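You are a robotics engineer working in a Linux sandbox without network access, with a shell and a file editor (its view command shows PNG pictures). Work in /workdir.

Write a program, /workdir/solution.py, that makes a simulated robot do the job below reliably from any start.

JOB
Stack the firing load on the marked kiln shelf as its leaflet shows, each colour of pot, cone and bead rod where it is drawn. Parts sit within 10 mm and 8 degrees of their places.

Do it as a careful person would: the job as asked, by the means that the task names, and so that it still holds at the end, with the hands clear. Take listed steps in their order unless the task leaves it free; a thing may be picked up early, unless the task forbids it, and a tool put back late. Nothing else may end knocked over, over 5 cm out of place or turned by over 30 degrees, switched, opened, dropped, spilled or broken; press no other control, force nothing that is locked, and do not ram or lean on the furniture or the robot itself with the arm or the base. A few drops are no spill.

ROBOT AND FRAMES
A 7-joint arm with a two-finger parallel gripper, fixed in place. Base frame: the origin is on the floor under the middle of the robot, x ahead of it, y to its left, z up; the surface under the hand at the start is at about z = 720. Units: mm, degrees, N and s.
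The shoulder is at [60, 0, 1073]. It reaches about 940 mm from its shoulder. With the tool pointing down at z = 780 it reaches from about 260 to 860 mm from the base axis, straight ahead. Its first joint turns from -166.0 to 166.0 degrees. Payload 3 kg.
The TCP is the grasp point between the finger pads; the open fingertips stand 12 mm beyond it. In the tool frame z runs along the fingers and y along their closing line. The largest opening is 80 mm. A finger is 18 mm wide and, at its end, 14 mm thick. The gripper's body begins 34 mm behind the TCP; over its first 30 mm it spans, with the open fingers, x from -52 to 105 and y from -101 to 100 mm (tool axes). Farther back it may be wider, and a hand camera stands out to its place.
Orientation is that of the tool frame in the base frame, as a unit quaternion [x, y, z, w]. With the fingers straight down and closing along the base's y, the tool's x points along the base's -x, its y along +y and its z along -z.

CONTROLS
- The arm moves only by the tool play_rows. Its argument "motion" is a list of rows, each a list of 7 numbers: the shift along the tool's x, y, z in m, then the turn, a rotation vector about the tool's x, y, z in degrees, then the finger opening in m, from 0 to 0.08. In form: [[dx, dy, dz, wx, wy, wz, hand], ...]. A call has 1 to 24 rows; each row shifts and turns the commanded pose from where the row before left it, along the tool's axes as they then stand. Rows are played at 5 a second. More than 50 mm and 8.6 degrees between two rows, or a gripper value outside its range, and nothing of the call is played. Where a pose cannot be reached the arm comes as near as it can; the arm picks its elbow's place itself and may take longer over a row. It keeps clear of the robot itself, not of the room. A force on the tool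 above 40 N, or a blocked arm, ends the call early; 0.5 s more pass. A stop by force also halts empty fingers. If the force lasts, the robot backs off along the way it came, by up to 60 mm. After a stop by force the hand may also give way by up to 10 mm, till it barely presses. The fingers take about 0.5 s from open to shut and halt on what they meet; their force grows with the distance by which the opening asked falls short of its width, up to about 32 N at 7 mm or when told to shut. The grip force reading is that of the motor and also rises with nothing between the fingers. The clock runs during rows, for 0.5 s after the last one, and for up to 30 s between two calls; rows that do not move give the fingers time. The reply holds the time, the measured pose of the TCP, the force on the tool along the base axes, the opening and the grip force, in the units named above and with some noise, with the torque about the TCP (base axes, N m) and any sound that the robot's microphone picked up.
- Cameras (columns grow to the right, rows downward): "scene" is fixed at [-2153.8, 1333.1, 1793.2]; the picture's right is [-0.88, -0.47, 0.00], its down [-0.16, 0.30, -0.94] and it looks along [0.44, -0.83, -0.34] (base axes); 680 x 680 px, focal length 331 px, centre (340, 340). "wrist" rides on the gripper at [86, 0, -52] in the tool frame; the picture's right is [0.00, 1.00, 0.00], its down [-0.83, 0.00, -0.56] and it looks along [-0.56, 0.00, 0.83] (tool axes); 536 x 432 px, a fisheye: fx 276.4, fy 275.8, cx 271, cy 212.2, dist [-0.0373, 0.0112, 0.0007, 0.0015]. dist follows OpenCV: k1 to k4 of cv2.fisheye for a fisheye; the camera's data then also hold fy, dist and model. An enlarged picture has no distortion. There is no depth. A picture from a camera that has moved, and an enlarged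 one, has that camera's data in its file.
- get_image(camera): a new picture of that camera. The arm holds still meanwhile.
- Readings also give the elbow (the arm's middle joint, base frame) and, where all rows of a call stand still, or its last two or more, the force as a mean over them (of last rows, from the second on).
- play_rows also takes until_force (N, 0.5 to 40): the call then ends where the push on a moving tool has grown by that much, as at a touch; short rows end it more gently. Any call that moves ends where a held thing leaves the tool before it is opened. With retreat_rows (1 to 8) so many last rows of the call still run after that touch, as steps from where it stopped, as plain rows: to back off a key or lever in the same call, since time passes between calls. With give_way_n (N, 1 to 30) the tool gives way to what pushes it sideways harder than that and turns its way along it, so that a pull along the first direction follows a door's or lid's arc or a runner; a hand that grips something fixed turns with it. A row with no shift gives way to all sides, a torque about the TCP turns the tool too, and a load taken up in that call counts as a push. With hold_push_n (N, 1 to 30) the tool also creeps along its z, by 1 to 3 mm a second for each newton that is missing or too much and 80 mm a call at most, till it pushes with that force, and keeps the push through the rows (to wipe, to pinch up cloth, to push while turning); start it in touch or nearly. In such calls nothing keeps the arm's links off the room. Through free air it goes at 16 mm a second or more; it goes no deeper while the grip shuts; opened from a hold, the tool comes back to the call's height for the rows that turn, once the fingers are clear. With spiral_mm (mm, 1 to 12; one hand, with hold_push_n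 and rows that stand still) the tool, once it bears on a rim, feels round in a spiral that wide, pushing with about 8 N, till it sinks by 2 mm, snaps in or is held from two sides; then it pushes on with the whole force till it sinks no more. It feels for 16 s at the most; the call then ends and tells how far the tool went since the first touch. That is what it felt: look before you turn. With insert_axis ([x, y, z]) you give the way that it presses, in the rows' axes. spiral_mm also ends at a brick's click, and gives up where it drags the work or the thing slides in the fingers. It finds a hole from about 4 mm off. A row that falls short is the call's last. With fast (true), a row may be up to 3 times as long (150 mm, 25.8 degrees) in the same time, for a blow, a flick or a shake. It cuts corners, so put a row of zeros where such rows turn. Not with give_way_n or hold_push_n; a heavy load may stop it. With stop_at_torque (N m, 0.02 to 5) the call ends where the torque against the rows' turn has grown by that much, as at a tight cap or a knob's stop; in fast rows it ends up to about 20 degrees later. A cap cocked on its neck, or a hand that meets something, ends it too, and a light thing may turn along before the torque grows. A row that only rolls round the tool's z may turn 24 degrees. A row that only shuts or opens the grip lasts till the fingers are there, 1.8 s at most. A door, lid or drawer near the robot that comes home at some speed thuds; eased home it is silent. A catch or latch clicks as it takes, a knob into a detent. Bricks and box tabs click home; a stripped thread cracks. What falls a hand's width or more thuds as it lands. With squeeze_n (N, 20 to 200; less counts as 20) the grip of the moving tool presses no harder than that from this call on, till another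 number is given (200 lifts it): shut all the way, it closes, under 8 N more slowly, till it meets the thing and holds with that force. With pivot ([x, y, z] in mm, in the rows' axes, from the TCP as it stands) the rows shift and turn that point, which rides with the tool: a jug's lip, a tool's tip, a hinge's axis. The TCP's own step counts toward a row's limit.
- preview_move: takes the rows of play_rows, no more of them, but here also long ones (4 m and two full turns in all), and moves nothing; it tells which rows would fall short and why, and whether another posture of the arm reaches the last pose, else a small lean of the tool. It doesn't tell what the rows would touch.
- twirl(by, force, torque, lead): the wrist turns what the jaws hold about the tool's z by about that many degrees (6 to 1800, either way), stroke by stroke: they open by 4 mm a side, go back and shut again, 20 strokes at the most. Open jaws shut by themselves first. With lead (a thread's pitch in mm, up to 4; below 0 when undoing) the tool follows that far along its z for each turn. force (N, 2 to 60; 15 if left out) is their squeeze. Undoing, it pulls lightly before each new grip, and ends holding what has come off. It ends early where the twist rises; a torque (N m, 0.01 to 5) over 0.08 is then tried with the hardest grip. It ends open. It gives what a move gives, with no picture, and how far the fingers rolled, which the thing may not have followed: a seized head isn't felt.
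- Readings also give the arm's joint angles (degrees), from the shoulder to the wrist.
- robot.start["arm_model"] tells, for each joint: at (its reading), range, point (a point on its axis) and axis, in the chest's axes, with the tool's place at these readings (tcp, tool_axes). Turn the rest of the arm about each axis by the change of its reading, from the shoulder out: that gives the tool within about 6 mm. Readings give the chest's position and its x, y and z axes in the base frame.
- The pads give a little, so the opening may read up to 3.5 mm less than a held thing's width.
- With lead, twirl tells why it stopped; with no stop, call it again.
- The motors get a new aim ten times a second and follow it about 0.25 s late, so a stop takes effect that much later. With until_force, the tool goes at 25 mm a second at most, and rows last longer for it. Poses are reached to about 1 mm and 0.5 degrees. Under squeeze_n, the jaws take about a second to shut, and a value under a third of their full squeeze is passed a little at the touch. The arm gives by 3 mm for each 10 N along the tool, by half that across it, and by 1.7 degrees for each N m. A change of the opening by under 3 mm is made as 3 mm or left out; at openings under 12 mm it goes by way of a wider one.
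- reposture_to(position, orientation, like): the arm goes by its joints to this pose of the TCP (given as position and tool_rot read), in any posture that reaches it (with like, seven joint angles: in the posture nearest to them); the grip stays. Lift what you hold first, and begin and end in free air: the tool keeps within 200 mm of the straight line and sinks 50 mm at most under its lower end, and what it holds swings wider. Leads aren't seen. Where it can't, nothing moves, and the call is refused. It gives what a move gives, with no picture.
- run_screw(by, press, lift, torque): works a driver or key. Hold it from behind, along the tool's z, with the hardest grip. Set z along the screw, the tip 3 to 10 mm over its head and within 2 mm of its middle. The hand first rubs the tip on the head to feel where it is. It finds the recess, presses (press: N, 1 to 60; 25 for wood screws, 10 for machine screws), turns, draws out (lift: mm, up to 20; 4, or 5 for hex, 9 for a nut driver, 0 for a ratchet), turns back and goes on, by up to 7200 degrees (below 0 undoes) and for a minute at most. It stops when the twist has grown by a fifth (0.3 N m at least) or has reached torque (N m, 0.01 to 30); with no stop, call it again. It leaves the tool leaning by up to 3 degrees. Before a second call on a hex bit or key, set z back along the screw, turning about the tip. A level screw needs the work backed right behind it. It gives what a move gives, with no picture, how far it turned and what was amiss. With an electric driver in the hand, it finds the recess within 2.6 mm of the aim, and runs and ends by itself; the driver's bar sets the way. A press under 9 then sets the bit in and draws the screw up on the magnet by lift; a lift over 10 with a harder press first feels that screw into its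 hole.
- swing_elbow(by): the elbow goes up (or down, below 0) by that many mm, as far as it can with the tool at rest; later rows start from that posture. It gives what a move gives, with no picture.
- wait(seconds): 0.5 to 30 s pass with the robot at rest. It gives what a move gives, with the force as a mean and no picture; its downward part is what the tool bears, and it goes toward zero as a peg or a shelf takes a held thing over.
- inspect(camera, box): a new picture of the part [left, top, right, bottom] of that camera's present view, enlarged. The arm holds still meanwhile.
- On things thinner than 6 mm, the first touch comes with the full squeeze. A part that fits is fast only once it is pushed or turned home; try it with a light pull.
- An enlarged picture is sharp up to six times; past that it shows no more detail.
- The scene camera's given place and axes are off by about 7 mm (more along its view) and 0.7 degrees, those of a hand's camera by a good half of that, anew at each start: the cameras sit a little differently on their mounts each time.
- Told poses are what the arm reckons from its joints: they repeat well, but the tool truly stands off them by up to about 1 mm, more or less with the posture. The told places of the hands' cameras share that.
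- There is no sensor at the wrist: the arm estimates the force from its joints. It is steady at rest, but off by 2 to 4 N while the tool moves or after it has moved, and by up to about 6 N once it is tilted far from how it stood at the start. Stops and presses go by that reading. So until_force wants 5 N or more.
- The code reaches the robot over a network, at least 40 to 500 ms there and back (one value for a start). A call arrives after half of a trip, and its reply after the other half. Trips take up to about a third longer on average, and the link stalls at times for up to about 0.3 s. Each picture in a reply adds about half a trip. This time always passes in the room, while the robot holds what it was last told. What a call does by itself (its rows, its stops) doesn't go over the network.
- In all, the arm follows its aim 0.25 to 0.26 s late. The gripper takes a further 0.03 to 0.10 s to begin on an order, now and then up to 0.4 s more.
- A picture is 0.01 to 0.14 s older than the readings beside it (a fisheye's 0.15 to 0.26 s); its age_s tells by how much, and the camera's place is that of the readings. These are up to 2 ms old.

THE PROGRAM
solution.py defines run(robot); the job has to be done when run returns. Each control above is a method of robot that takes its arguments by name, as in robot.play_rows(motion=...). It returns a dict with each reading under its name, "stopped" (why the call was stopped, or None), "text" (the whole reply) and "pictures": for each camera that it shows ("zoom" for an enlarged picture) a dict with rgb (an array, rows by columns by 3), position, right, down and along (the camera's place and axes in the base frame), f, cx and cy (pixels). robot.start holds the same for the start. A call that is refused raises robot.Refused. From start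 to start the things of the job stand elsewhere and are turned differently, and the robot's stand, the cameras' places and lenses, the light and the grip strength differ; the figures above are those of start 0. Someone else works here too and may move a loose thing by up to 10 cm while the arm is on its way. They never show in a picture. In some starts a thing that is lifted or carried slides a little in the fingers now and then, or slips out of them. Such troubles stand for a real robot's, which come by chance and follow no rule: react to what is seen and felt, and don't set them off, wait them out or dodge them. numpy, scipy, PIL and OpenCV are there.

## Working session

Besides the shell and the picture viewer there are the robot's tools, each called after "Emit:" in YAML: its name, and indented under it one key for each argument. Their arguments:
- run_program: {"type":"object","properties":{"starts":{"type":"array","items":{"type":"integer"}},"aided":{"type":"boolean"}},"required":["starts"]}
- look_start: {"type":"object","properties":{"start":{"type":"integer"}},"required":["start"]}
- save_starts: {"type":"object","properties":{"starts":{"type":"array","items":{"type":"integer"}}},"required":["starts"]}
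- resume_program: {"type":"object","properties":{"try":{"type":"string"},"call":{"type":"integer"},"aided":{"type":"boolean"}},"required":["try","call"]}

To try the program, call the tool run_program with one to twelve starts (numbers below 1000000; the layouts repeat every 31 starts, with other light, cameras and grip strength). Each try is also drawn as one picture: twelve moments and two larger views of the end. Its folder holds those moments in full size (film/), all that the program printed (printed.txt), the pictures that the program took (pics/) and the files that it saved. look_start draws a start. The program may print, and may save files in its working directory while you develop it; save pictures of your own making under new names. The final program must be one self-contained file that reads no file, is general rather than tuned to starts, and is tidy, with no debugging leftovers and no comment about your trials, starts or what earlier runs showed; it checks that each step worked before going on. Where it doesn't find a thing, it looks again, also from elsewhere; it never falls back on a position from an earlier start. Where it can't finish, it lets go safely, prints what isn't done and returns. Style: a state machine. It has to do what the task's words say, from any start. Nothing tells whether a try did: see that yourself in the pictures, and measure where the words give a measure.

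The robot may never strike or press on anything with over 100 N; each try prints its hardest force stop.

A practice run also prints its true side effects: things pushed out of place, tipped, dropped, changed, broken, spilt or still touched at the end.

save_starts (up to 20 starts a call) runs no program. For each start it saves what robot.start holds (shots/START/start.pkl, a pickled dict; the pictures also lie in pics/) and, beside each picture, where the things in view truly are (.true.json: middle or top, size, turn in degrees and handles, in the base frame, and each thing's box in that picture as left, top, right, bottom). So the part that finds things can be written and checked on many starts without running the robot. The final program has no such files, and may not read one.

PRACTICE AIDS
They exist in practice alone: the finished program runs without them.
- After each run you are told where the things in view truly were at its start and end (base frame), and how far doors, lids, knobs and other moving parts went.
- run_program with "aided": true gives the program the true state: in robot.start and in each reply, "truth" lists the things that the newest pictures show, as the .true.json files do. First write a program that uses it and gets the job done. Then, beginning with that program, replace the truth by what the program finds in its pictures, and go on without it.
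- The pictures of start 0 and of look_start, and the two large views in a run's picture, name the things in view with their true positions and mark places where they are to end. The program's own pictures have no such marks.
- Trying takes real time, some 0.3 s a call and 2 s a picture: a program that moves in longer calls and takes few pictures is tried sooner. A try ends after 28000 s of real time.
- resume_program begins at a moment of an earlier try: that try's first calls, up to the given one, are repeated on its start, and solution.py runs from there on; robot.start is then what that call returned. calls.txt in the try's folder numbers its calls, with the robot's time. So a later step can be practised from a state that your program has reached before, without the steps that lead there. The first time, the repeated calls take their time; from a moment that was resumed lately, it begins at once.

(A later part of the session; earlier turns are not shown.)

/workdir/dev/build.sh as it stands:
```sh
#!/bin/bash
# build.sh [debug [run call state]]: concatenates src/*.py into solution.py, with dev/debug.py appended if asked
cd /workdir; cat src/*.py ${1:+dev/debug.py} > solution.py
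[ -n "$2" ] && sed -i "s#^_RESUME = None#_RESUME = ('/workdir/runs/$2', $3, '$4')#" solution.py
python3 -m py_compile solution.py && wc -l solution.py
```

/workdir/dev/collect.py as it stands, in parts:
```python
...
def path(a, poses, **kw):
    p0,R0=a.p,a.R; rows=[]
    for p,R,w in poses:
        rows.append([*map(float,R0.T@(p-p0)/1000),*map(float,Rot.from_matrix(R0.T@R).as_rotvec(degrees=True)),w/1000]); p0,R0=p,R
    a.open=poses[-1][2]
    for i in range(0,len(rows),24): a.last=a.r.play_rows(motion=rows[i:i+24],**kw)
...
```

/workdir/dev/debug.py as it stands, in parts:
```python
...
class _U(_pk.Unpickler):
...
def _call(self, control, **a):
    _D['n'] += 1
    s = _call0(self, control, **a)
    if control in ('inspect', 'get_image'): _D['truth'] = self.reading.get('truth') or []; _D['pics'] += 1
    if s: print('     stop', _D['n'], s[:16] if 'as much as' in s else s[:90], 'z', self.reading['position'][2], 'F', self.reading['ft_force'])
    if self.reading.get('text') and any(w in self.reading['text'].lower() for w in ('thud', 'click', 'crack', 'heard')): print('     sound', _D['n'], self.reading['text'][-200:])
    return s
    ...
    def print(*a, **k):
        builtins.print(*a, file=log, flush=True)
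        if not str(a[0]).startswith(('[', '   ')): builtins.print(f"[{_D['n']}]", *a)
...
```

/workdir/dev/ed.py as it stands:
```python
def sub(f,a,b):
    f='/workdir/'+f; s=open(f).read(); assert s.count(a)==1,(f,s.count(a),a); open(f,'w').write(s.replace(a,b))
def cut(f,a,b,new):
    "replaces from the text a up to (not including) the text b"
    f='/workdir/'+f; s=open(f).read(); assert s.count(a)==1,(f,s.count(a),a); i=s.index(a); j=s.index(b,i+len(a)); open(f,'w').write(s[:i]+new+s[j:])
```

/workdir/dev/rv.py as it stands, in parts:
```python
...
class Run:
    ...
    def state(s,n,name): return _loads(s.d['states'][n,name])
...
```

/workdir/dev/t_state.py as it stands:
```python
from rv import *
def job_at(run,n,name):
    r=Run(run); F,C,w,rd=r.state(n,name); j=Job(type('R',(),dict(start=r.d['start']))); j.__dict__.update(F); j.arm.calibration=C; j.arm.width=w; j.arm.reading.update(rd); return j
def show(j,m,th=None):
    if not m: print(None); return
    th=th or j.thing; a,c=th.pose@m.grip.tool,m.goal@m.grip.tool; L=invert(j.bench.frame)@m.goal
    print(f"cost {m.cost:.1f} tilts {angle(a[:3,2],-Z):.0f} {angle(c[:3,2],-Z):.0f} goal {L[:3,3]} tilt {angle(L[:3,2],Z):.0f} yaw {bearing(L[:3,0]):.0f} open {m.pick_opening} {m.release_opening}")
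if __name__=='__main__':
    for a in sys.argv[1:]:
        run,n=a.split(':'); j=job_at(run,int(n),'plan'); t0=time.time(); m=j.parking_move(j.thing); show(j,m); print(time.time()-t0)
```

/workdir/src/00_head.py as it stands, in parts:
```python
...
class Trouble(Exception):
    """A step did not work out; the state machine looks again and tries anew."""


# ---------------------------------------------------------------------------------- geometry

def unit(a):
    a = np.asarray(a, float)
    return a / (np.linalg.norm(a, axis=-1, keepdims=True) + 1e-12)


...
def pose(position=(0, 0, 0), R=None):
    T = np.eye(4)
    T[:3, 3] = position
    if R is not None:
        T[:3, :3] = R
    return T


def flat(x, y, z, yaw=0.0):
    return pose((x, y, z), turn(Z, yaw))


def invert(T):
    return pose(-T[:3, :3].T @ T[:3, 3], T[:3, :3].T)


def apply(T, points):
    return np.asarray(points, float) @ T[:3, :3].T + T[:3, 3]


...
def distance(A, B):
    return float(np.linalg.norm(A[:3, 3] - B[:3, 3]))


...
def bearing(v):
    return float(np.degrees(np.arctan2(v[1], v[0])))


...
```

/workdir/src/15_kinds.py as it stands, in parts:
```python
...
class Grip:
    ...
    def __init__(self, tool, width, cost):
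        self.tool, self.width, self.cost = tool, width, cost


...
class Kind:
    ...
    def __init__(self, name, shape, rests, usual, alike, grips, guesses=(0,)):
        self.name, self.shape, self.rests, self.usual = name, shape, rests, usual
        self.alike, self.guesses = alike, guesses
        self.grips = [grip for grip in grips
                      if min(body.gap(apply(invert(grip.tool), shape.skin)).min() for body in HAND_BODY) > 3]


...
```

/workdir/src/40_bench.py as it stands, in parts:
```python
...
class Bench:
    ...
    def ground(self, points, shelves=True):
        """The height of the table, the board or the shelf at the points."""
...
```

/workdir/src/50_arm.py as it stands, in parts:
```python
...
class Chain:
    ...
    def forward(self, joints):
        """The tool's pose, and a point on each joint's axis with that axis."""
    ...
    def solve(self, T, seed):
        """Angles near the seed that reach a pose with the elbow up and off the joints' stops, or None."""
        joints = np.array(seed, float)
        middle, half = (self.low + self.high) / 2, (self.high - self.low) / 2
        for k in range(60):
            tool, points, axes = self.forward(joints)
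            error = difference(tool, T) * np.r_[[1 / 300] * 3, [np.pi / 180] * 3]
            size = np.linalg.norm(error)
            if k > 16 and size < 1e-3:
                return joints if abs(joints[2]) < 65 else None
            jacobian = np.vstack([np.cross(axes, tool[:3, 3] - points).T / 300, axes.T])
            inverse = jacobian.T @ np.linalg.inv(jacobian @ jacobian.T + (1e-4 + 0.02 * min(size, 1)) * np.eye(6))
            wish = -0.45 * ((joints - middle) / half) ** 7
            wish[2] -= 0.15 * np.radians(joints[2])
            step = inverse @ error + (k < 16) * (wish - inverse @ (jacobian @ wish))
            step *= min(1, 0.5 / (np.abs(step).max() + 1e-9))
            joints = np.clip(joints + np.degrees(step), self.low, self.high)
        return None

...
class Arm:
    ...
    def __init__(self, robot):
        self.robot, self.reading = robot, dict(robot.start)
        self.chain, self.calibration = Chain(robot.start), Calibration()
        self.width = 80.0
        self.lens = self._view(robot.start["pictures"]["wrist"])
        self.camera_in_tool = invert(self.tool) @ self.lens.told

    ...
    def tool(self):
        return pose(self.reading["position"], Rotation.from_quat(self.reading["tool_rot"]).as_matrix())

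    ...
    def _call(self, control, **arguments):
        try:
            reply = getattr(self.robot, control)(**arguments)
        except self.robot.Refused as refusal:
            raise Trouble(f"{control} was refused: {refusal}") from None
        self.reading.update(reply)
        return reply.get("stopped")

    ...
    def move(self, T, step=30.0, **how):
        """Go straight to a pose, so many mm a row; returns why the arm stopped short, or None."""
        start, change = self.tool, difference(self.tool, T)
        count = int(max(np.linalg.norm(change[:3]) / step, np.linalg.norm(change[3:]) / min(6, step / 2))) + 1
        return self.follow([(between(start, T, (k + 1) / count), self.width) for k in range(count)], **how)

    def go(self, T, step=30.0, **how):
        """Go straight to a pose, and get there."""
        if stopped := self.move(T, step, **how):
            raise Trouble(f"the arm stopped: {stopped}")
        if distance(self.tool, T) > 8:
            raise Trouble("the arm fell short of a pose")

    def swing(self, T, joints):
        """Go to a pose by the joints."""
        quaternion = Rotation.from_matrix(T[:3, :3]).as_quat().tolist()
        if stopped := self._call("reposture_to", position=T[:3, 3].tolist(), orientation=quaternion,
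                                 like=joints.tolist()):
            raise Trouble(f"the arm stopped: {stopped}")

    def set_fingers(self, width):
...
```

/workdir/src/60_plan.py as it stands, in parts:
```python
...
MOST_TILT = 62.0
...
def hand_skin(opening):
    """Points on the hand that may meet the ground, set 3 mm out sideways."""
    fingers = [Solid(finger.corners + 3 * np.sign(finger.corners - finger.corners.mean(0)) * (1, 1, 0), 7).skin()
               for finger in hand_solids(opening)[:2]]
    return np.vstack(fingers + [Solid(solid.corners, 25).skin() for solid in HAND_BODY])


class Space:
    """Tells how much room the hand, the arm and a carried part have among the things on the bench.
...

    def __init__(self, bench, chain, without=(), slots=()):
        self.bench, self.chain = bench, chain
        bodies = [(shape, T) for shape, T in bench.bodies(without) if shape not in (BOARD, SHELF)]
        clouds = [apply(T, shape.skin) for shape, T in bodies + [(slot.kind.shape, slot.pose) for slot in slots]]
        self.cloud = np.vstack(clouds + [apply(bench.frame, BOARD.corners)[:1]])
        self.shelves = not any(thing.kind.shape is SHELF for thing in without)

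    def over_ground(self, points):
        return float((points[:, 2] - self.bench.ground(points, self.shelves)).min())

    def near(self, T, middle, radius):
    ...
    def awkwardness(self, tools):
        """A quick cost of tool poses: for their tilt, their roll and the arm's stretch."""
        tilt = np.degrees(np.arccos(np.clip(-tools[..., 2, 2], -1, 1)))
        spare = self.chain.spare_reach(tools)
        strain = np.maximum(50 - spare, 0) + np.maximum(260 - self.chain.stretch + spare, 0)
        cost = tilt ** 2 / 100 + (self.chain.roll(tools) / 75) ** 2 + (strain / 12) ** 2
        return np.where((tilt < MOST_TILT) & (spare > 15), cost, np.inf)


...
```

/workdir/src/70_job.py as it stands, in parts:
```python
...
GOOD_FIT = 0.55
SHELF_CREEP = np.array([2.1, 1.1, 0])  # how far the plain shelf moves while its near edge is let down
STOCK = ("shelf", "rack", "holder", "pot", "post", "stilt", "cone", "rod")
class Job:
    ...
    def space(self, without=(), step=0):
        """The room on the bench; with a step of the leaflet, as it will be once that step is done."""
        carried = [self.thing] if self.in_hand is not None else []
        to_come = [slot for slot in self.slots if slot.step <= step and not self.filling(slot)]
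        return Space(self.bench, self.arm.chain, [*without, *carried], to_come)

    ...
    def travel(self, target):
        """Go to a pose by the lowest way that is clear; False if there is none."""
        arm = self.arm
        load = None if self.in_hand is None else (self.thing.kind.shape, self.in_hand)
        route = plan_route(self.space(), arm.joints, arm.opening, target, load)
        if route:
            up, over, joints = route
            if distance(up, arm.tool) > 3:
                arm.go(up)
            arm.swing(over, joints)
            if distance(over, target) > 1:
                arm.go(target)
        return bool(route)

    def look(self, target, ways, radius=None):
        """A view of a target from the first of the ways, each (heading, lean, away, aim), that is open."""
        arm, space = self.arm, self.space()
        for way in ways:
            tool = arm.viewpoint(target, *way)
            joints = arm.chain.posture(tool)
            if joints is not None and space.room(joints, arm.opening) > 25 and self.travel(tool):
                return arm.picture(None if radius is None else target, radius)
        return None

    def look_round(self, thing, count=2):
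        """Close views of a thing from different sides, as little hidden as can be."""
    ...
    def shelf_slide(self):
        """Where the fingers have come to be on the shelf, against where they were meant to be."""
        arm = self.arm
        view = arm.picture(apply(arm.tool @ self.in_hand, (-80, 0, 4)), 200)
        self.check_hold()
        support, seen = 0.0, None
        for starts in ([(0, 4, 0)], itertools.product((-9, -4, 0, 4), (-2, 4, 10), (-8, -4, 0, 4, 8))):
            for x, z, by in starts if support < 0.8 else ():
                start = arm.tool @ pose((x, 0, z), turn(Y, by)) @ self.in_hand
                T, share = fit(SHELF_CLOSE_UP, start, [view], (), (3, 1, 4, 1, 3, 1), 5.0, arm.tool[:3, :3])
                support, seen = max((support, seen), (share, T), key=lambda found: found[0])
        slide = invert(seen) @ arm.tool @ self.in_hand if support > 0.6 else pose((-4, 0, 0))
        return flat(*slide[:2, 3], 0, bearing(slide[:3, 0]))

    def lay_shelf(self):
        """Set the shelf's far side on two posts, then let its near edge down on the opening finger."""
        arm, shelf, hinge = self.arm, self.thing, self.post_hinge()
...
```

```bash
cd /workdir && sed -n '/lift_shelf/,$p' runs/014_start6/log.txt | cut -c1-170 | head -100
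```

```text
[335 468s] lift_shelf 
[344 493s] lay_shelf 
     shelf slide [-3.1  4.4  0. ] 0.5
     #362 shelf 1s2v m0.64 [-0.1  5.3 68.6] t0.3 y0.5 err [ 0.2  0.4 -0.5] true 0 -45.0
[362 524s] locate tan rack (back)
     #368 rack 5s2v m0.79 [ -31.1 -170.    -8.4] t0.6 y107.4 err [0.2 0.4 1. ] true 0 -118.0
     #368 rack 1s2v m0.79 [ -31.1 -170.    -8.4] t0.6 y107.4 err [0.2 0.4 1. ] true 0 -118.0
     cost 2.6 tilts 1 0 roll 16 -55 open 72 66 park False
[368 538s] pick 
     #371 rack 1s1v m0.77 [ -31.8 -170.1   -8.5] t0.4 y107.4 err [-0.4  0.7  0.9] true 0 -118.0
     held 55.2
[380 557s] set_down 
     #382 rack 1s1v m0.72 [ -0.6  35.  119.7] t0.7 y-179.8 err [0.1 0.7 2.1] true 0 -45.0
     stop 386 stopped in row 7 z 833.8 F [-1.0, 0.7, 0.4]
     down dz 0.9 slid [0. 0. 0. 0. 0. 0.] o 55.2
     #392 rack 1s1v m0.75 [ 0.1 35.4 79.8] t0.1 y-179.8 err [ 0.5 -0.5  1.2] true 0 -45.0
[392 571s] locate clay holder (front)
     #398 holder 5s2v m0.93 [ 117.6 -216.7  -11.1] t17.2 y11.7 err [-0.2  0.5 -0. ] true 17 147.0
     #398 holder 1s2v m0.92 [ 117.6 -216.7  -11.1] t17.2 y11.7 err [-0.2  0.5 -0. ] true 17 147.0
     cost 10.2 tilts 17 0 roll 84 -57 open 50 44 park False
[398 580s] pick 
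     #401 holder 1s1v m0.91 [ 117.3 -216.9  -10.9] t17.3 y11.8 err [-0.6  0.6  0.1] true 17 147.0
     held 33.6
[410 602s] set_down 
     #412 holder 1s1v m0.84 [ -2.3 -49.5 119.5] t0.6 y179.4 err [-0.1  0.1  0.9] true 1 -46.0
     stop 416 stopped in row 7 z 838.4 F [-0.1, -1.8, 0.1]
     down dz 1.0 slid [0. 0. 0. 0. 0. 0.] o 33.6
     #422 holder 1s1v m0.97 [ -0.4 -49.2  79.4] t0.1 y179.2 err [0.4 0.1 0.8] true 0 -46.0
[422 616s] locate red cone (left)
     #428 cone 1s2v m0.86 [-176.2 -120.1   -8.9] t0.1 y119.4 err [1.  2.1 0.5] true 0 -45.0
     #428 cone 4s2v m0.87 [-176.2 -120.1   -8.9] t0.1 y119.4 err [1.  2.1 0.5] true 0 -45.0
     cost 2.3 tilts 0 0 roll 88 67 open 24.8 18.8 park False
[428 626s] pick 
     #431 cone 1s1v m0.88 [-175.9 -119.9   -8.8] t0.1 y118.9 err [1.3 2.1 0.6] true 0 -45.0
     held 7.6
[439 645s] set_down 
     #441 cone 1s1v m0.95 [-32.  -50.3 124.2] t0.5 y118.6 err [1.2 1.9 0.6] true 1 -47.0
     #444 holder 1s1v m0.89 [ -1.3 -49.4  79.3] t0.1 y179.2 err [-0.3  0.6  0.7] true 0 -46.0
     #444 cone 1s1v m0.96 [-32.7 -49.1 104.4] t1.0 y118.9 err [0.3 2.3 0.8] true 1 -46.0
     #447 holder 1s1v m0.90 [ -1.3 -49.3  79.4] t0.1 y179.2 err [-0.3  0.7  0.8] true 0 -46.0
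     #447 cone 1s1v m0.97 [-33.3 -48.9  99.2] t0.1 y119.8 err [0.4 1.5 1.6] true 0 -45.0
     stop 448 stopped in row 1 z 868.1 F [1.3, -0.3, 0.1]
     down dz 1.0 slid [ 0.2 -0.  -1.6  0.6 -0.4  1.1] o 7.6
     #454 cone 1s1v m0.93 [-33.1 -48.6  83.4] t0.0 y118.3 err [0.7 2.6 0.8] true 0 -45.0
[454 664s] locate yellow cone (middle)
     #460 cone 1s2v m0.89 [-135.9 -155.    -8.3] t0.1 y-1.6 err [1.8 1.9 1.1] true 0 -45.0
     #460 cone 4s2v m0.89 [-135.9 -155.    -8.3] t0.1 y-1.7 err [1.8 1.9 1.1] true 0 -45.0
     cost 1.2 tilts 0 0 roll -37 -57 open 24.8 18.8 park False
[460 674s] pick 
     #463 cone 1s1v m0.93 [-135.7 -155.2   -8.3] t0.1 y0.5 err [1.8 1.7 1.1] true 0 -45.0
     held 7.4
[472 696s] set_down 
     #474 cone 1s1v m0.95 [  0.1 -49.9 123.7] t0.7 y-0.1 err [2.1 1.5 1.1] true 0 -45.0
     #477 holder 1s1v m0.92 [ -0.5 -48.9  79.5] t0.1 y179.2 err [0.5 0.3 0.9] true 0 -46.0
     #477 cone 1s1v m0.92 [ -0.3 -48.7 103.3] t0.2 y-0.1 err [1.8 1.4 1.7] true 0 -45.0
     #480 holder 1s1v m0.90 [ -0.6 -49.1  79.5] t0.1 y179.2 err [0.4 0.3 0.9] true 0 -46.0
     #480 cone 1s1v m0.96 [ -0.4 -48.9  98.4] t0.3 y0.4 err [1.5 1.1 1.8] true 0 -45.0
     stop 481 stopped in row 1 z 869.6 F [-1.2, -0.8, 0.0]
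     down dz 0.5 slid [ 0.2  0.1  0.2  0.1  0.2 -0. ] o 7.4
     #487 cone 1s1v m0.97 [ -1.  -48.9  83.6] t0.0 y-1.4 err [1.2 1.7 1. ] true 0 -45.0
[487 715s] locate grey cone (right)
     #494 cone 1s2v m0.89 [-175.5 -179.9   -8.8] t0.2 y0.1 err [1.1 2.3 0.6] true 0 -45.0
     #494 cone 4s2v m0.89 [-175.5 -179.9   -8.8] t0.2 y0.1 err [1.1 2.3 0.6] true 0 -45.0
     cost 1.6 tilts 0 0 roll -31 -61 open 24.8 18.8 park False
[494 729s] pick 
     #497 cone 1s1v m0.92 [-175.7 -180.    -8.7] t0.3 y-1.2 err [0.9 2.5 0.7] true 0 -45.0
     held 7.6
[507 750s] set_down 
     #509 cone 1s1v m0.96 [ 33.7 -50.1 124.3] t0.5 y0.2 err [2.1 1.1 1.7] true 0 -45.0
     #512 holder 1s1v m0.91 [ -0.7 -49.   79.5] t0.1 y179.1 err [0.3 0.4 0.9] true 0 -46.0
     #512 cone 1s1v m0.96 [ 31.7 -48.7 104.4] t0.1 y0.8 err [1.5 1.6 1.8] true 0 -44.0
     #515 holder 1s1v m0.79 [ -0.9 -49.   79.5] t0.1 y179.1 err [0.2 0.6 0.9] true 0 -46.0
     #515 cone 1s1v m0.95 [ 31.  -50.2  99. ] t0.4 y0.4 err [2.  1.9 1.4] true 0 -45.0
     #518 holder 1s1v m0.77 [ -0.9 -48.9  79.4] t0.1 y179.1 err [0.3 0.6 0.8] true 0 -46.0
     #518 cone 1s1v m0.92 [ 30.7 -49.3  98.3] t0.3 y-0.1 err [2.4 1.2 1.7] true 0 -46.0
     stop 519 stopped in row 1 z 868.9 F [-1.0, -2.1, 0.3]
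     down dz 1.0 slid [ 0.  -0.1 -1.   0.2 -0.2 -1. ] o 7.6
     #525 cone 1s1v m0.98 [ 30.1 -49.4  83.5] t0.0 y-2.2 err [0.9 1.3 0.9] true 0 -46.0
[525 770s] locate orange rod (front)
     #531 rod 1s2v m0.73 [ 315.1 -109.6    4.5] t7.7 y-0.0 err [ 0.1 -0.3  1.3] true 4 -45.0
     #531 rod 1s2v m0.73 [ 315.  -110.     4.6] t4.4 y-0.0 err [ 0.1 -0.3  1.5] true 4 -45.0
     cost 2.1 tilts 4 0 roll 88 -56 open 30.6 24.6 park False
[531 780s] pick 
     #534 rod 1s1v m0.80 [ 314.4 -109.5    5. ] t4.4 y0.1 err [-0.   0.4  1.9] true 4 -45.0
     held 13.4
[542 802s] set_down 
     #544 rod 1s1v m0.81 [ -1.   19.1 150.1] t0.3 y179.9 err [ 0.3 -0.3  2. ] true 7 135.0
     stop 548 stopped in row 8 z 861.6 F [-1.0, 0.4, 2.5]
     down dz -0.8 slid [0. 0. 0. 0. 0. 0.] o 13.4
     #554 rod 1s1v m0.85 [ -1.3  19.5 108.8] t0.1 y179.9 err [ 0.4 -0.7  1.7] true 7 135.0
[554 816s] locate purple rod (back)
     #560 rod 1s2v m0.80 [ 315.1 -160.8    3.9] t1.5 y-0.1 err [  96.8 -351.7 -103.2] true 7 135.0
     #560 rod 1s2v m0.80 [ 315.1 -160.9    3.9] t1.9 y-0.1 err [  96.8 -351.7 -103.2] true 7 135.0
     cost 23.1 tilts 2 30 roll 84 -55 open 30.6 24.6 park False
[560 826s] pick 
     #563 rod 1s1v m0.82 [ 314.9 -160.3    4.3] t1.9 y0.1 err [  97.  -351.2 -102.8] true 7 135.0
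     held 13.6
[572 850s] set_down 
     #574 rod 1s1v m0.85 [ -0.1  48.3 150.7] t29.8 y-179.3 err [24.1 21.6 42.6] true 7 135.0
     stop 578 stopped in row 9 z 860.7 F [0.8, -3.6, -0.1]
```

```bash
cd /workdir && for r in 014_start{0,2,5,6,7,8,9}; do echo $r $(grep -A1 -E "shelf slide" runs/$r/log.txt | cut -c1-100); done; cd dev; export OMP_NUM_THREADS=1; cat > t_ref.py <<'E'
from t_state import *
for run,n in (('014_start2',517),('014_start7',508)):
    j=job_at(run,n,'recover'); a=j.arm; print(a.joints, a.tool[:3,3])
    j.rounds['survey']
    def swing(T,joints):
        p=np.array([a.chain.forward(a.joints+s*(joints-a.joints))[0][:3,3] for s in np.linspace(0,1,30)])
        d=unit(p[-1]-p[0]); print('swing',joints,T[:3,3],'dev',np.linalg.norm(np.cross(p-p[0],d),axis=1).max(),'sink',min(p[0,2],p[-1,2])-p[:,2].min())
    a.swing=swing; a.go=lambda *x,**k:None
    class V: pass
    def pic(t,r):
        v=V(); v.eye=(a.tool@a.camera_in_tool)[:3,3]; return v
    a.picture=pic
    try: j.look_round(j.thing,2)
    except Exception as e: print(e)
E
python3 t_ref.py; sed -n 508,520p ../runs/014_start2/calls.txt
```

```text
014_start0 shelf slide [-5.7 -2.2 0. ] -0.1 #432 shelf 1s2v m0.69 [ 1. -1.3 69.5] t0.4 y0.5 err [ 0.4 0.2 -0.4] true 0 -90.0
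014_start2 shelf slide [-2. -0.4 0. ] -0.1 #389 shelf 1s2v m0.65 [ 3.9 1.4 69.4] t0.4 y0.4 err [ 0.2 1.7 -0.1] true 0 -45.0
014_start5 shelf slide [-5.4 0.3 0. ] -0.2 #361 shelf 1s2v m0.59 [ 1.7 0.1 69.6] t0.4 y0.3 err [ 1.9 -0.8 -0.4] true 0 -45.0
014_start6 shelf slide [-3.1 4.4 0. ] 0.5 #362 shelf 1s2v m0.64 [-0.1 5.3 68.6] t0.3 y0.5 err [ 0.2 0.4 -0.5] true 0 -45.0
014_start7 shelf slide [-4.8 -1.2 0. ] -0.2 #370 shelf 1s2v m0.66 [ 2.1 -0.7 70. ] t0.9 y0.5 err [-1.1 -0.7 0.1] true 0 -45.0
014_start8 shelf slide [-4.8 6.7 0. ] 0.9 #361 shelf 1s2v m0.68 [ 0.7 7.1 69.7] t0.3 y1.4 err [-1.2 -0.4 -0.3] true 0 -44.0 -- shelf slide [-1.1 1.9 0. ] -0.8 #394 shelf 1s2v m0.76 [ 1.8 1.8 69.7] t0.4 y-0.2 err [-1.1 0.1 -0.3] true 0 -45.0
014_start9 shelf slide [-6.6 -1.9 0. ] -0.5 #366 shelf 1s2v m0.67 [ 0.7 -0.2 69.5] t0.6 y0.6 err [-1.2 0. -0.6] true 0 -44.0
[  44.7  -31.2    0.3  167.2    3.    44.3 -106.9] [283.5 229.  959.3]
swing [  44.54  -21.92    0.9   169.59    4.19   32.9  -107.76] [283.49 228.8  908.82] dev 1.3646629575690399 sink 0.0
swing [ -1.83 -51.7   61.35 161.44  48.92  62.2   93.04] [254.98 264.65 958.99] dev 37.787293966479204 sink 0.0
[  34.7  -24.6    1.8  169.7    4.6   35.4 -109.1] [314.4 189.5 919.2]
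swing [  35.57  -22.19    0.94  169.93    4.22   32.86 -108.85] [314.56 190.03 908.15] dev 0.06469798340074472 sink 0.0
swing [ -9.68 -41.63  64.67 164.14  48.91  50.21  94.02] [292.36 229.01 918.6 ] dev 31.94564058101893 sink 0.0
508 942.0 s play_rows
509 943.5 s play_rows
510 945.5 s play_rows
511 947.0 s wait
512 947.4 s inspect
513 950.0 s reposture_to
514 951.4 s wait
515 951.8 s inspect
516 953.6 s play_rows
517 956.1 s play_rows
518 957.7 s play_rows
519 961.9 s reposture_to
520 963.4 s wait
```

```bash
cd /workdir/dev; export OMP_NUM_THREADS=1; cat > t_ref2.py <<'E'
from t_state import *
def selfroom(ch,q):
    T,p,ax=ch.forward(q); pts=apply(T,hand_skin(80)); sh,el=p[1],p[3]
    col=np.linalg.norm(pts-np.c_[np.tile(sh[:2],(len(pts),1)),np.minimum(pts[:,2],sh[2])],axis=1).min()
    s=np.clip((pts-sh)@(el-sh)/((el-sh)@(el-sh)),0,1); up=np.linalg.norm(pts-sh-s[:,None]*(el-sh),axis=1).min()
    return col,up
j=job_at('014_start2',517,'recover'); ch=j.arm.chain; print(ch.shoulder, ch.low, ch.high)
for a,b in (([44.7,-31.2,0.3,167.2,3.,44.3,-106.9],[-1.83,-51.7,61.35,161.44,48.92,62.2,93.04]),([34.7,-24.6,1.8,169.7,4.6,35.4,-109.1],[-9.68,-41.63,64.67,164.14,48.91,50.21,94.02])):
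    a,b=np.array(a),np.array(b); print(np.array([selfroom(ch,a+s*(b-a)) for s in np.linspace(0,1,11)]).T)
for run in ['014_start%d'%i for i in (0,2,3,5,6,7,8,9)]:
    r=Run(run); v=[]
    for k in r.d['states']:
        F,C,w,rd=r.state(*k); v.append((*selfroom(ch,np.array(rd['joint angles'])),rd['joint angles'][2],k[0]))
    v=np.array(v); print(run, v[v[:,0].argsort()[:3]].round().tolist(), v[:,1].min().round(), np.abs(v[:,2]).max())
E
python3 t_ref2.py
```

```text
[  60.2   -0.1 1073. ] [-157.  -92. -157.    9. -157.  -26. -202.] [157.  92. 157. 171. 157. 172. 112.]
[[209.64 211.61 216.04 213.49 211.72 211.05 216.44 221.02 222.14 221.49 230.57]
 [209.96 211.61 216.04 213.49 211.77 211.05 216.44 221.02 222.14 222.99 230.63]]
[[206.79 211.34 215.9  215.77 213.34 214.48 218.29 222.56 222.31 221.39 227.64]
 [209.18 213.28 217.89 217.33 214.41 215.42 219.23 222.59 222.5  222.03 228.67]]
014_start0 [[223.0, 231.0, -1.0, 569.0], [223.0, 231.0, -1.0, 569.0], [228.0, 230.0, 12.0, 269.0]] 230.0 31.7
014_start2 [[210.0, 210.0, 0.0, 517.0], [211.0, 249.0, -1.0, 552.0], [216.0, 221.0, 47.0, 543.0]] 210.0 46.7
014_start3 [[224.0, 228.0, -1.0, 235.0], [224.0, 228.0, -1.0, 235.0], [240.0, 270.0, 2.0, 245.0]] 228.0 7.5
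014_start5 [[198.0, 204.0, 3.0, 406.0], [227.0, 232.0, -1.0, 397.0], [227.0, 232.0, -1.0, 397.0]] 204.0 19.9
014_start6 [[210.0, 251.0, 6.0, 504.0], [211.0, 221.0, -0.0, 408.0], [217.0, 220.0, -1.0, 494.0]] 220.0 18.8
014_start7 [[207.0, 209.0, 2.0, 508.0], [212.0, 249.0, -1.0, 544.0], [215.0, 220.0, 46.0, 534.0]] 209.0 46.3
014_start8 [[229.0, 257.0, 0.0, 439.0], [233.0, 237.0, -2.0, 429.0], [233.0, 237.0, -2.0, 429.0]] 237.0 12.6
014_start9 [[191.0, 255.0, -2.0, 66.0], [208.0, 250.0, 4.0, 509.0], [214.0, 218.0, 1.0, 500.0]] 218.0 17.2
```

```bash
cd /workdir/dev; cat ed.py; cat > /tmp/e.py <<'E'
import sys; sys.path.insert(0,'/workdir/dev')
from ed import *
sub('00_head','''    """A step did not work out; the state machine looks again and tries anew."""
''','''    """A step did not work out; the state machine looks again and tries anew."""


class Refusal(Trouble):
    """The robot turned a call down, and nothing moved."""
''')
sub('50_arm','raise Trouble(f"{control} was refused','raise Refusal(f"{control} was refused')
sub('50_arm','''        """Angles near the seed that reach a pose with the elbow up and off the joints' stops, or None."""''',
'''        """Angles near the seed that reach a pose, off the stops and with the elbow up and off the mast; or None."""''')
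sub('50_arm','return joints if abs(joints[2]) < 65 else None','return joints if abs(joints[2]) < 58 and points[3, 0] > self.shoulder[0] - 165 else None')
sub('50_arm','''        self.width = 80.0
''','''        self.width, self.balks = 80.0, []
''')
sub('50_arm','''        if stopped := self.move(T, step, **how):
            raise Trouble(f"the arm stopped: {stopped}")
        if distance(self.tool, T) > 8:
            raise Trouble("the arm fell short of a pose")
''','''        self._arrive(T, self.move(T, step, **how))

    def _arrive(self, T, stopped):
        """Check that the tool got to a pose; one that it did not get to is shunned from then on."""
        if stopped or distance(self.tool, T) > 8:
            self.balks.append(T)
            raise Trouble(f"the arm stopped: {stopped or 'it fell short of a pose'}")
''')
sub('50_arm','''        if stopped := self._call("reposture_to", position=T[:3, 3].tolist(), orientation=quaternion,
                                 like=joints.tolist()):
            raise Trouble(f"the arm stopped: {stopped}")
''','''        stopped = self._call("reposture_to", position=T[:3, 3].tolist(), orientation=quaternion, like=joints.tolist())
        self._arrive(T, stopped)
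''')
sub('60_plan','''    def __init__(self, bench, chain, without=(), slots=()):
        self.bench, self.chain = bench, chain
''','''    def __init__(self, bench, arm, without=(), slots=()):
        self.bench, self.chain, self.balks = bench, arm.chain, arm.balks
''')
sub('60_plan','''        return float((points[:, 2] - self.bench.ground(points, self.shelves)).min())
''','''        """How far the points keep over the ground, and off the furniture that flanks the table's far half."""
        u, v, _ = apply(invert(self.bench.frame), points).T
        beside = np.maximum(620 - np.abs(u), 85 - v)
        return float(np.minimum(points[:, 2] - self.bench.ground(points, self.shelves), beside).min())
''')
sub('60_plan','''        return np.where((tilt < MOST_TILT)''','''        for T in self.balks:
            parallel = (tools[..., :3, :3] * T[:3, :3]).sum((-2, -1)) > 2.85
            cost += 40 * (parallel & (np.linalg.norm(tools[..., :3, 3] - T[:3, 3], axis=-1) < 90))
        return np.where((tilt < MOST_TILT)''')
sub('60_plan',"for their tilt, their roll and the arm's stretch.","for their tilt, their roll, the arm's stretch and earlier balks.")
sub('70_job','Space(self.bench, self.arm.chain, [','Space(self.bench, self.arm, [')
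cut('70_job','''        if route:
            up, over, joints = route''','''    def look(self''','''        if route is None:
            return False
        up, over, joints = route
        if distance(up, arm.tool) > 3:
            arm.go(up)
        try:
            arm.swing(over, joints)
        except Refusal:
            arm.balks.append(target)
            return False
        if distance(over, target) > 1:
            arm.go(target)
        return True

''')
sub('70_job','SHELF_CREEP = np.array([2.1, 1.1, 0])  # how far the plain shelf moves while its near edge is let down',
'''SHELF_SAG = np.array([4.6, 0, 0])  # how far the plain shelf slides out while the fingers close on it
SHELF_CREEP = np.array([3.6, 1.9, 0])  # how far it moves while its near edge is let down''')
sub('70_job','''        slide = invert(seen) @ arm.tool @ self.in_hand if support > 0.6 else pose((-4, 0, 0))
        return flat(*slide[:2, 3], 0, bearing(slide[:3, 0]))
''','''        slide = invert(seen) @ arm.tool @ self.in_hand
        x, y, yaw = *slide[:2, 3], bearing(slide[:3, 0])
        unusual = support > 0.6 and (abs(x + SHELF_SAG[0]) > 4 or abs(y) > 8 or abs(yaw) > 2.5)
        return flat(x, y, 0, yaw) if unusual else pose(-SHELF_SAG)
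''')
E
python3 /tmp/e.py && cd .. && dev/build.sh debug && cd dev && export OMP_NUM_THREADS=1 && python3 t_state.py 014_start3:332
```

```text
def sub(f,a,b):
    f='/workdir/'+f; s=open(f).read(); assert s.count(a)==1,(f,s.count(a),a); open(f,'w').write(s.replace(a,b))
def cut(f,a,b,new):
    "replaces from the text a up to (not including) the text b"
    f='/workdir/'+f; s=open(f).read(); assert s.count(a)==1,(f,s.count(a),a); i=s.index(a); j=s.index(b,i+len(a)); open(f,'w').write(s[:i]+new+s[j:])Traceback (most recent call last):
  File "/tmp/e.py", line 3, in <module>
    sub('00_head','''    """A step did not work out; the state machine looks again and tries anew."""
    ~~~^^^^^^^^^^^^^^^^^^^^^^^^^^^^^^^^^^^^^^^^^^^^^^^^^^^^^^^^^^^^^^^^^^^^^^^^^^^^^^^^^^^^^^^^^^^^^^
    ''','''    """A step did not work out; the state machine looks again and tries anew."""
    ^^^^^^^^^^^^^^^^^^^^^^^^^^^^^^^^^^^^^^^^^^^^^^^^^^^^^^^^^^^^^^^^^^^^^^^^^^^^^^^^^^^^^^^
    ...<3 lines>...
        """The robot turned a call down, and nothing moved."""
        ^^^^^^^^^^^^^^^^^^^^^^^^^^^^^^^^^^^^^^^^^^^^^^^^^^^^^^
    ''')
    ^^^^
  File "/workdir/dev/ed.py", line 2, in sub
    f='/workdir/'+f; s=open(f).read(); assert s.count(a)==1,(f,s.count(a),a); open(f,'w').write(s.replace(a,b))
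                       ~~~~^^^
FileNotFoundError: [Errno 2] No such file or directory: '/workdir/00_head'
```

```bash
cd /workdir/dev; cat > ed.py <<'E'
import os
def path(f): return '/workdir/'+f if os.path.exists('/workdir/'+f) else f'/workdir/src/{f}.py'
def sub(f,a,b):
    f=path(f); s=open(f).read(); assert s.count(a)==1,(f,s.count(a),a); open(f,'w').write(s.replace(a,b))
def cut(f,a,b,new):
    "replaces from the text a up to (not including) the text b"
    f=path(f); s=open(f).read(); assert s.count(a)==1,(f,s.count(a),a); i=s.index(a); j=s.index(b,i+len(a)); open(f,'w').write(s[:i]+new+s[j:])
E
python3 /tmp/e.py && cd .. && dev/build.sh debug && cd dev && export OMP_NUM_THREADS=1 && python3 t_state.py 014_start3:332; cat lib.py | head -30; cat t_plan.py | head -50
```

```text
1935 solution.py
cost 45.5 tilts 40 50 goal [-375. -145.   -9.] tilt 0 yaw -90 open 41 35
0.24335575103759766
import glob,pickle,sys,time,os
for _f in sorted(glob.glob('/workdir/src/*.py')): exec(compile(open(_f).read(),_f,'exec'))
from show import sheet
np.set_printoptions(precision=2,suppress=True,linewidth=170)
DATA=sorted(glob.glob('/workdir/runs/0[01][09]_*/data.pkl'))
def data(i): return pickle.load(open(DATA[i],'rb'))
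def load(i):
    d=data(i); C=Calibration(); S,C.mounting,C.white=pickle.load(open(f'/workdir/dev/cal{i}.pkl','rb'))
    for l in d['log']: l['view']=View(l['pic'],pose(l['p'],l['R']),l['opening'],C)
    for t in d['truth']:
        t['views']=[l['view'] for l in d['log'] if l['tag']==t['name'] and np.linalg.norm(l['target']-t['centre'])<1]
        t['T']=flat(*t['centre'][:2],t['foot_top_z'][0],t['yaw'])
    d['S'],d['C']=S,C
    return d
def rect(view,T,o,a,b,half,n=500,grid=5,gain=1.5):
    g=np.linspace(-half,half,n); A,B=np.meshgrid(g,-g)
    P=apply(T,np.array(o,float)+A[...,None]*np.array(a)+B[...,None]*np.array(b))
    im=np.clip(sample(view.rgb,view.project(P)).astype(float)*gain,0,255)
    for k in np.arange(-(half//grid)*grid,half+.1,grid):
        j=int(round((k+half)/(2*half)*(n-1))); w=.6 if k==0 else (.3 if k%(2*grid)==0 else .12)
        im[j]=im[j]*(1-w)+255*w; im[:,j]=im[:,j]*(1-w)+255*w
    return im.astype(np.uint8)
def shape_of(n):
    for k,s in (('stilt',STILT),('pot',POT),('post',POST),('shelf',SHELF),('holder',HOLDER),('rack',RACK),('cone',CONE),('rod',ROD)):
        if k in n: return s
def true_pose(t):
    s=shape_of(t['name']); c=np.array(t['centre'],float)
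    if t['tilt']<=1:
        T=flat(*c[:2],t['foot_top_z'][0],t['yaw'])
        return T@pose((0,2.39,0)) if s is CONE else T
from lib import *
def scene(i):
    s=pickle.load(open(f'/workdir/dev/scene{i}.pkl','rb')); b=Bench(s['S']); page=s['page']; b.fixed.append((LEAFLET,flat(*page[:3,3],bearing(page[:3,0]))))
    b.things=[Thing(KINDS[k],c,T) for k,c,T,_ in s['things']]
    for t in b.things: b.note_fitting(t)
    return b,loading_order(s['S'],s['cols']),Chain(s['start'])
def why(sp,tool,width,margins):
    r=[tuple(np.round(sp.hand_room(T,min(80,width+margins[-1])),1).tolist()) for T in (tool,backed(tool,25),backed(tool,HOVER),shifted(tool,30*Z))]
    j=sp.chain.posture(tool)
    return r, None if j is None else (j.round().tolist(),round(sp.arm_room(j))), None if j is None else [sp.chain.solve(T,j) is not None for T in (backed(tool,HOVER),shifted(tool,HOVER*Z))]
if __name__=='__main__':
  for i in map(int,sys.argv[1:]):
    b,slots,ch=scene(i); done=[]; o=[]
    for s in slots:
        th=min((t for t in b.things if s.suits(t) and t not in done),key=lambda t:s.miss(t)[0]); done.append(th)
        if s.kind.name!='shelf':
            t0=time.time(); sp=Space(b,ch,[th]); m=plan_move(sp,th,[s.pose]); tag=''
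            if not m: m=plan_parking(sp,Space(b,ch,[th],[x for x in slots if x.step<=5]),th); tag='PARK'
            if m:
                a,c=th.pose@m.grip.tool,m.goal@m.grip.tool
                r=plan_route(sp,ch.posture(ch.eased(shifted(a,45*Z))),m.grip.width,shifted(c,40*Z),(th.kind.shape,invert(m.grip.tool)))
                if m.cost>12 or tag or not r: o.append(f"{s.kind.name}{tag}:{m.cost:.0f}/{angle(a[:3,2],-Z):.0f}>{angle(c[:3,2],-Z):.0f}/h{r and round(r[1][2,3]-739)}/{time.time()-t0:.0f}s")
            else:
                o.append(s.kind.name+':NONE')
                if os.environ.get('WHY'):
                    print(i,s.title,'at',th.middle,apply(invert(b.frame),th.middle),'tilt',angle(th.pose[:3,2],Z))
                    gs=sorted(th.kind.grips,key=lambda g:sp.awkwardness(th.pose@g.tool)+g.cost)[:3]
                    for g in gs: print('   ',round(float(sp.awkwardness(th.pose@g.tool)),1),why(sp,th.pose@g.tool,g.width,(16,10,6)))
        th.pose=s.pose
    print(i,' '.join(o),flush=True)
```

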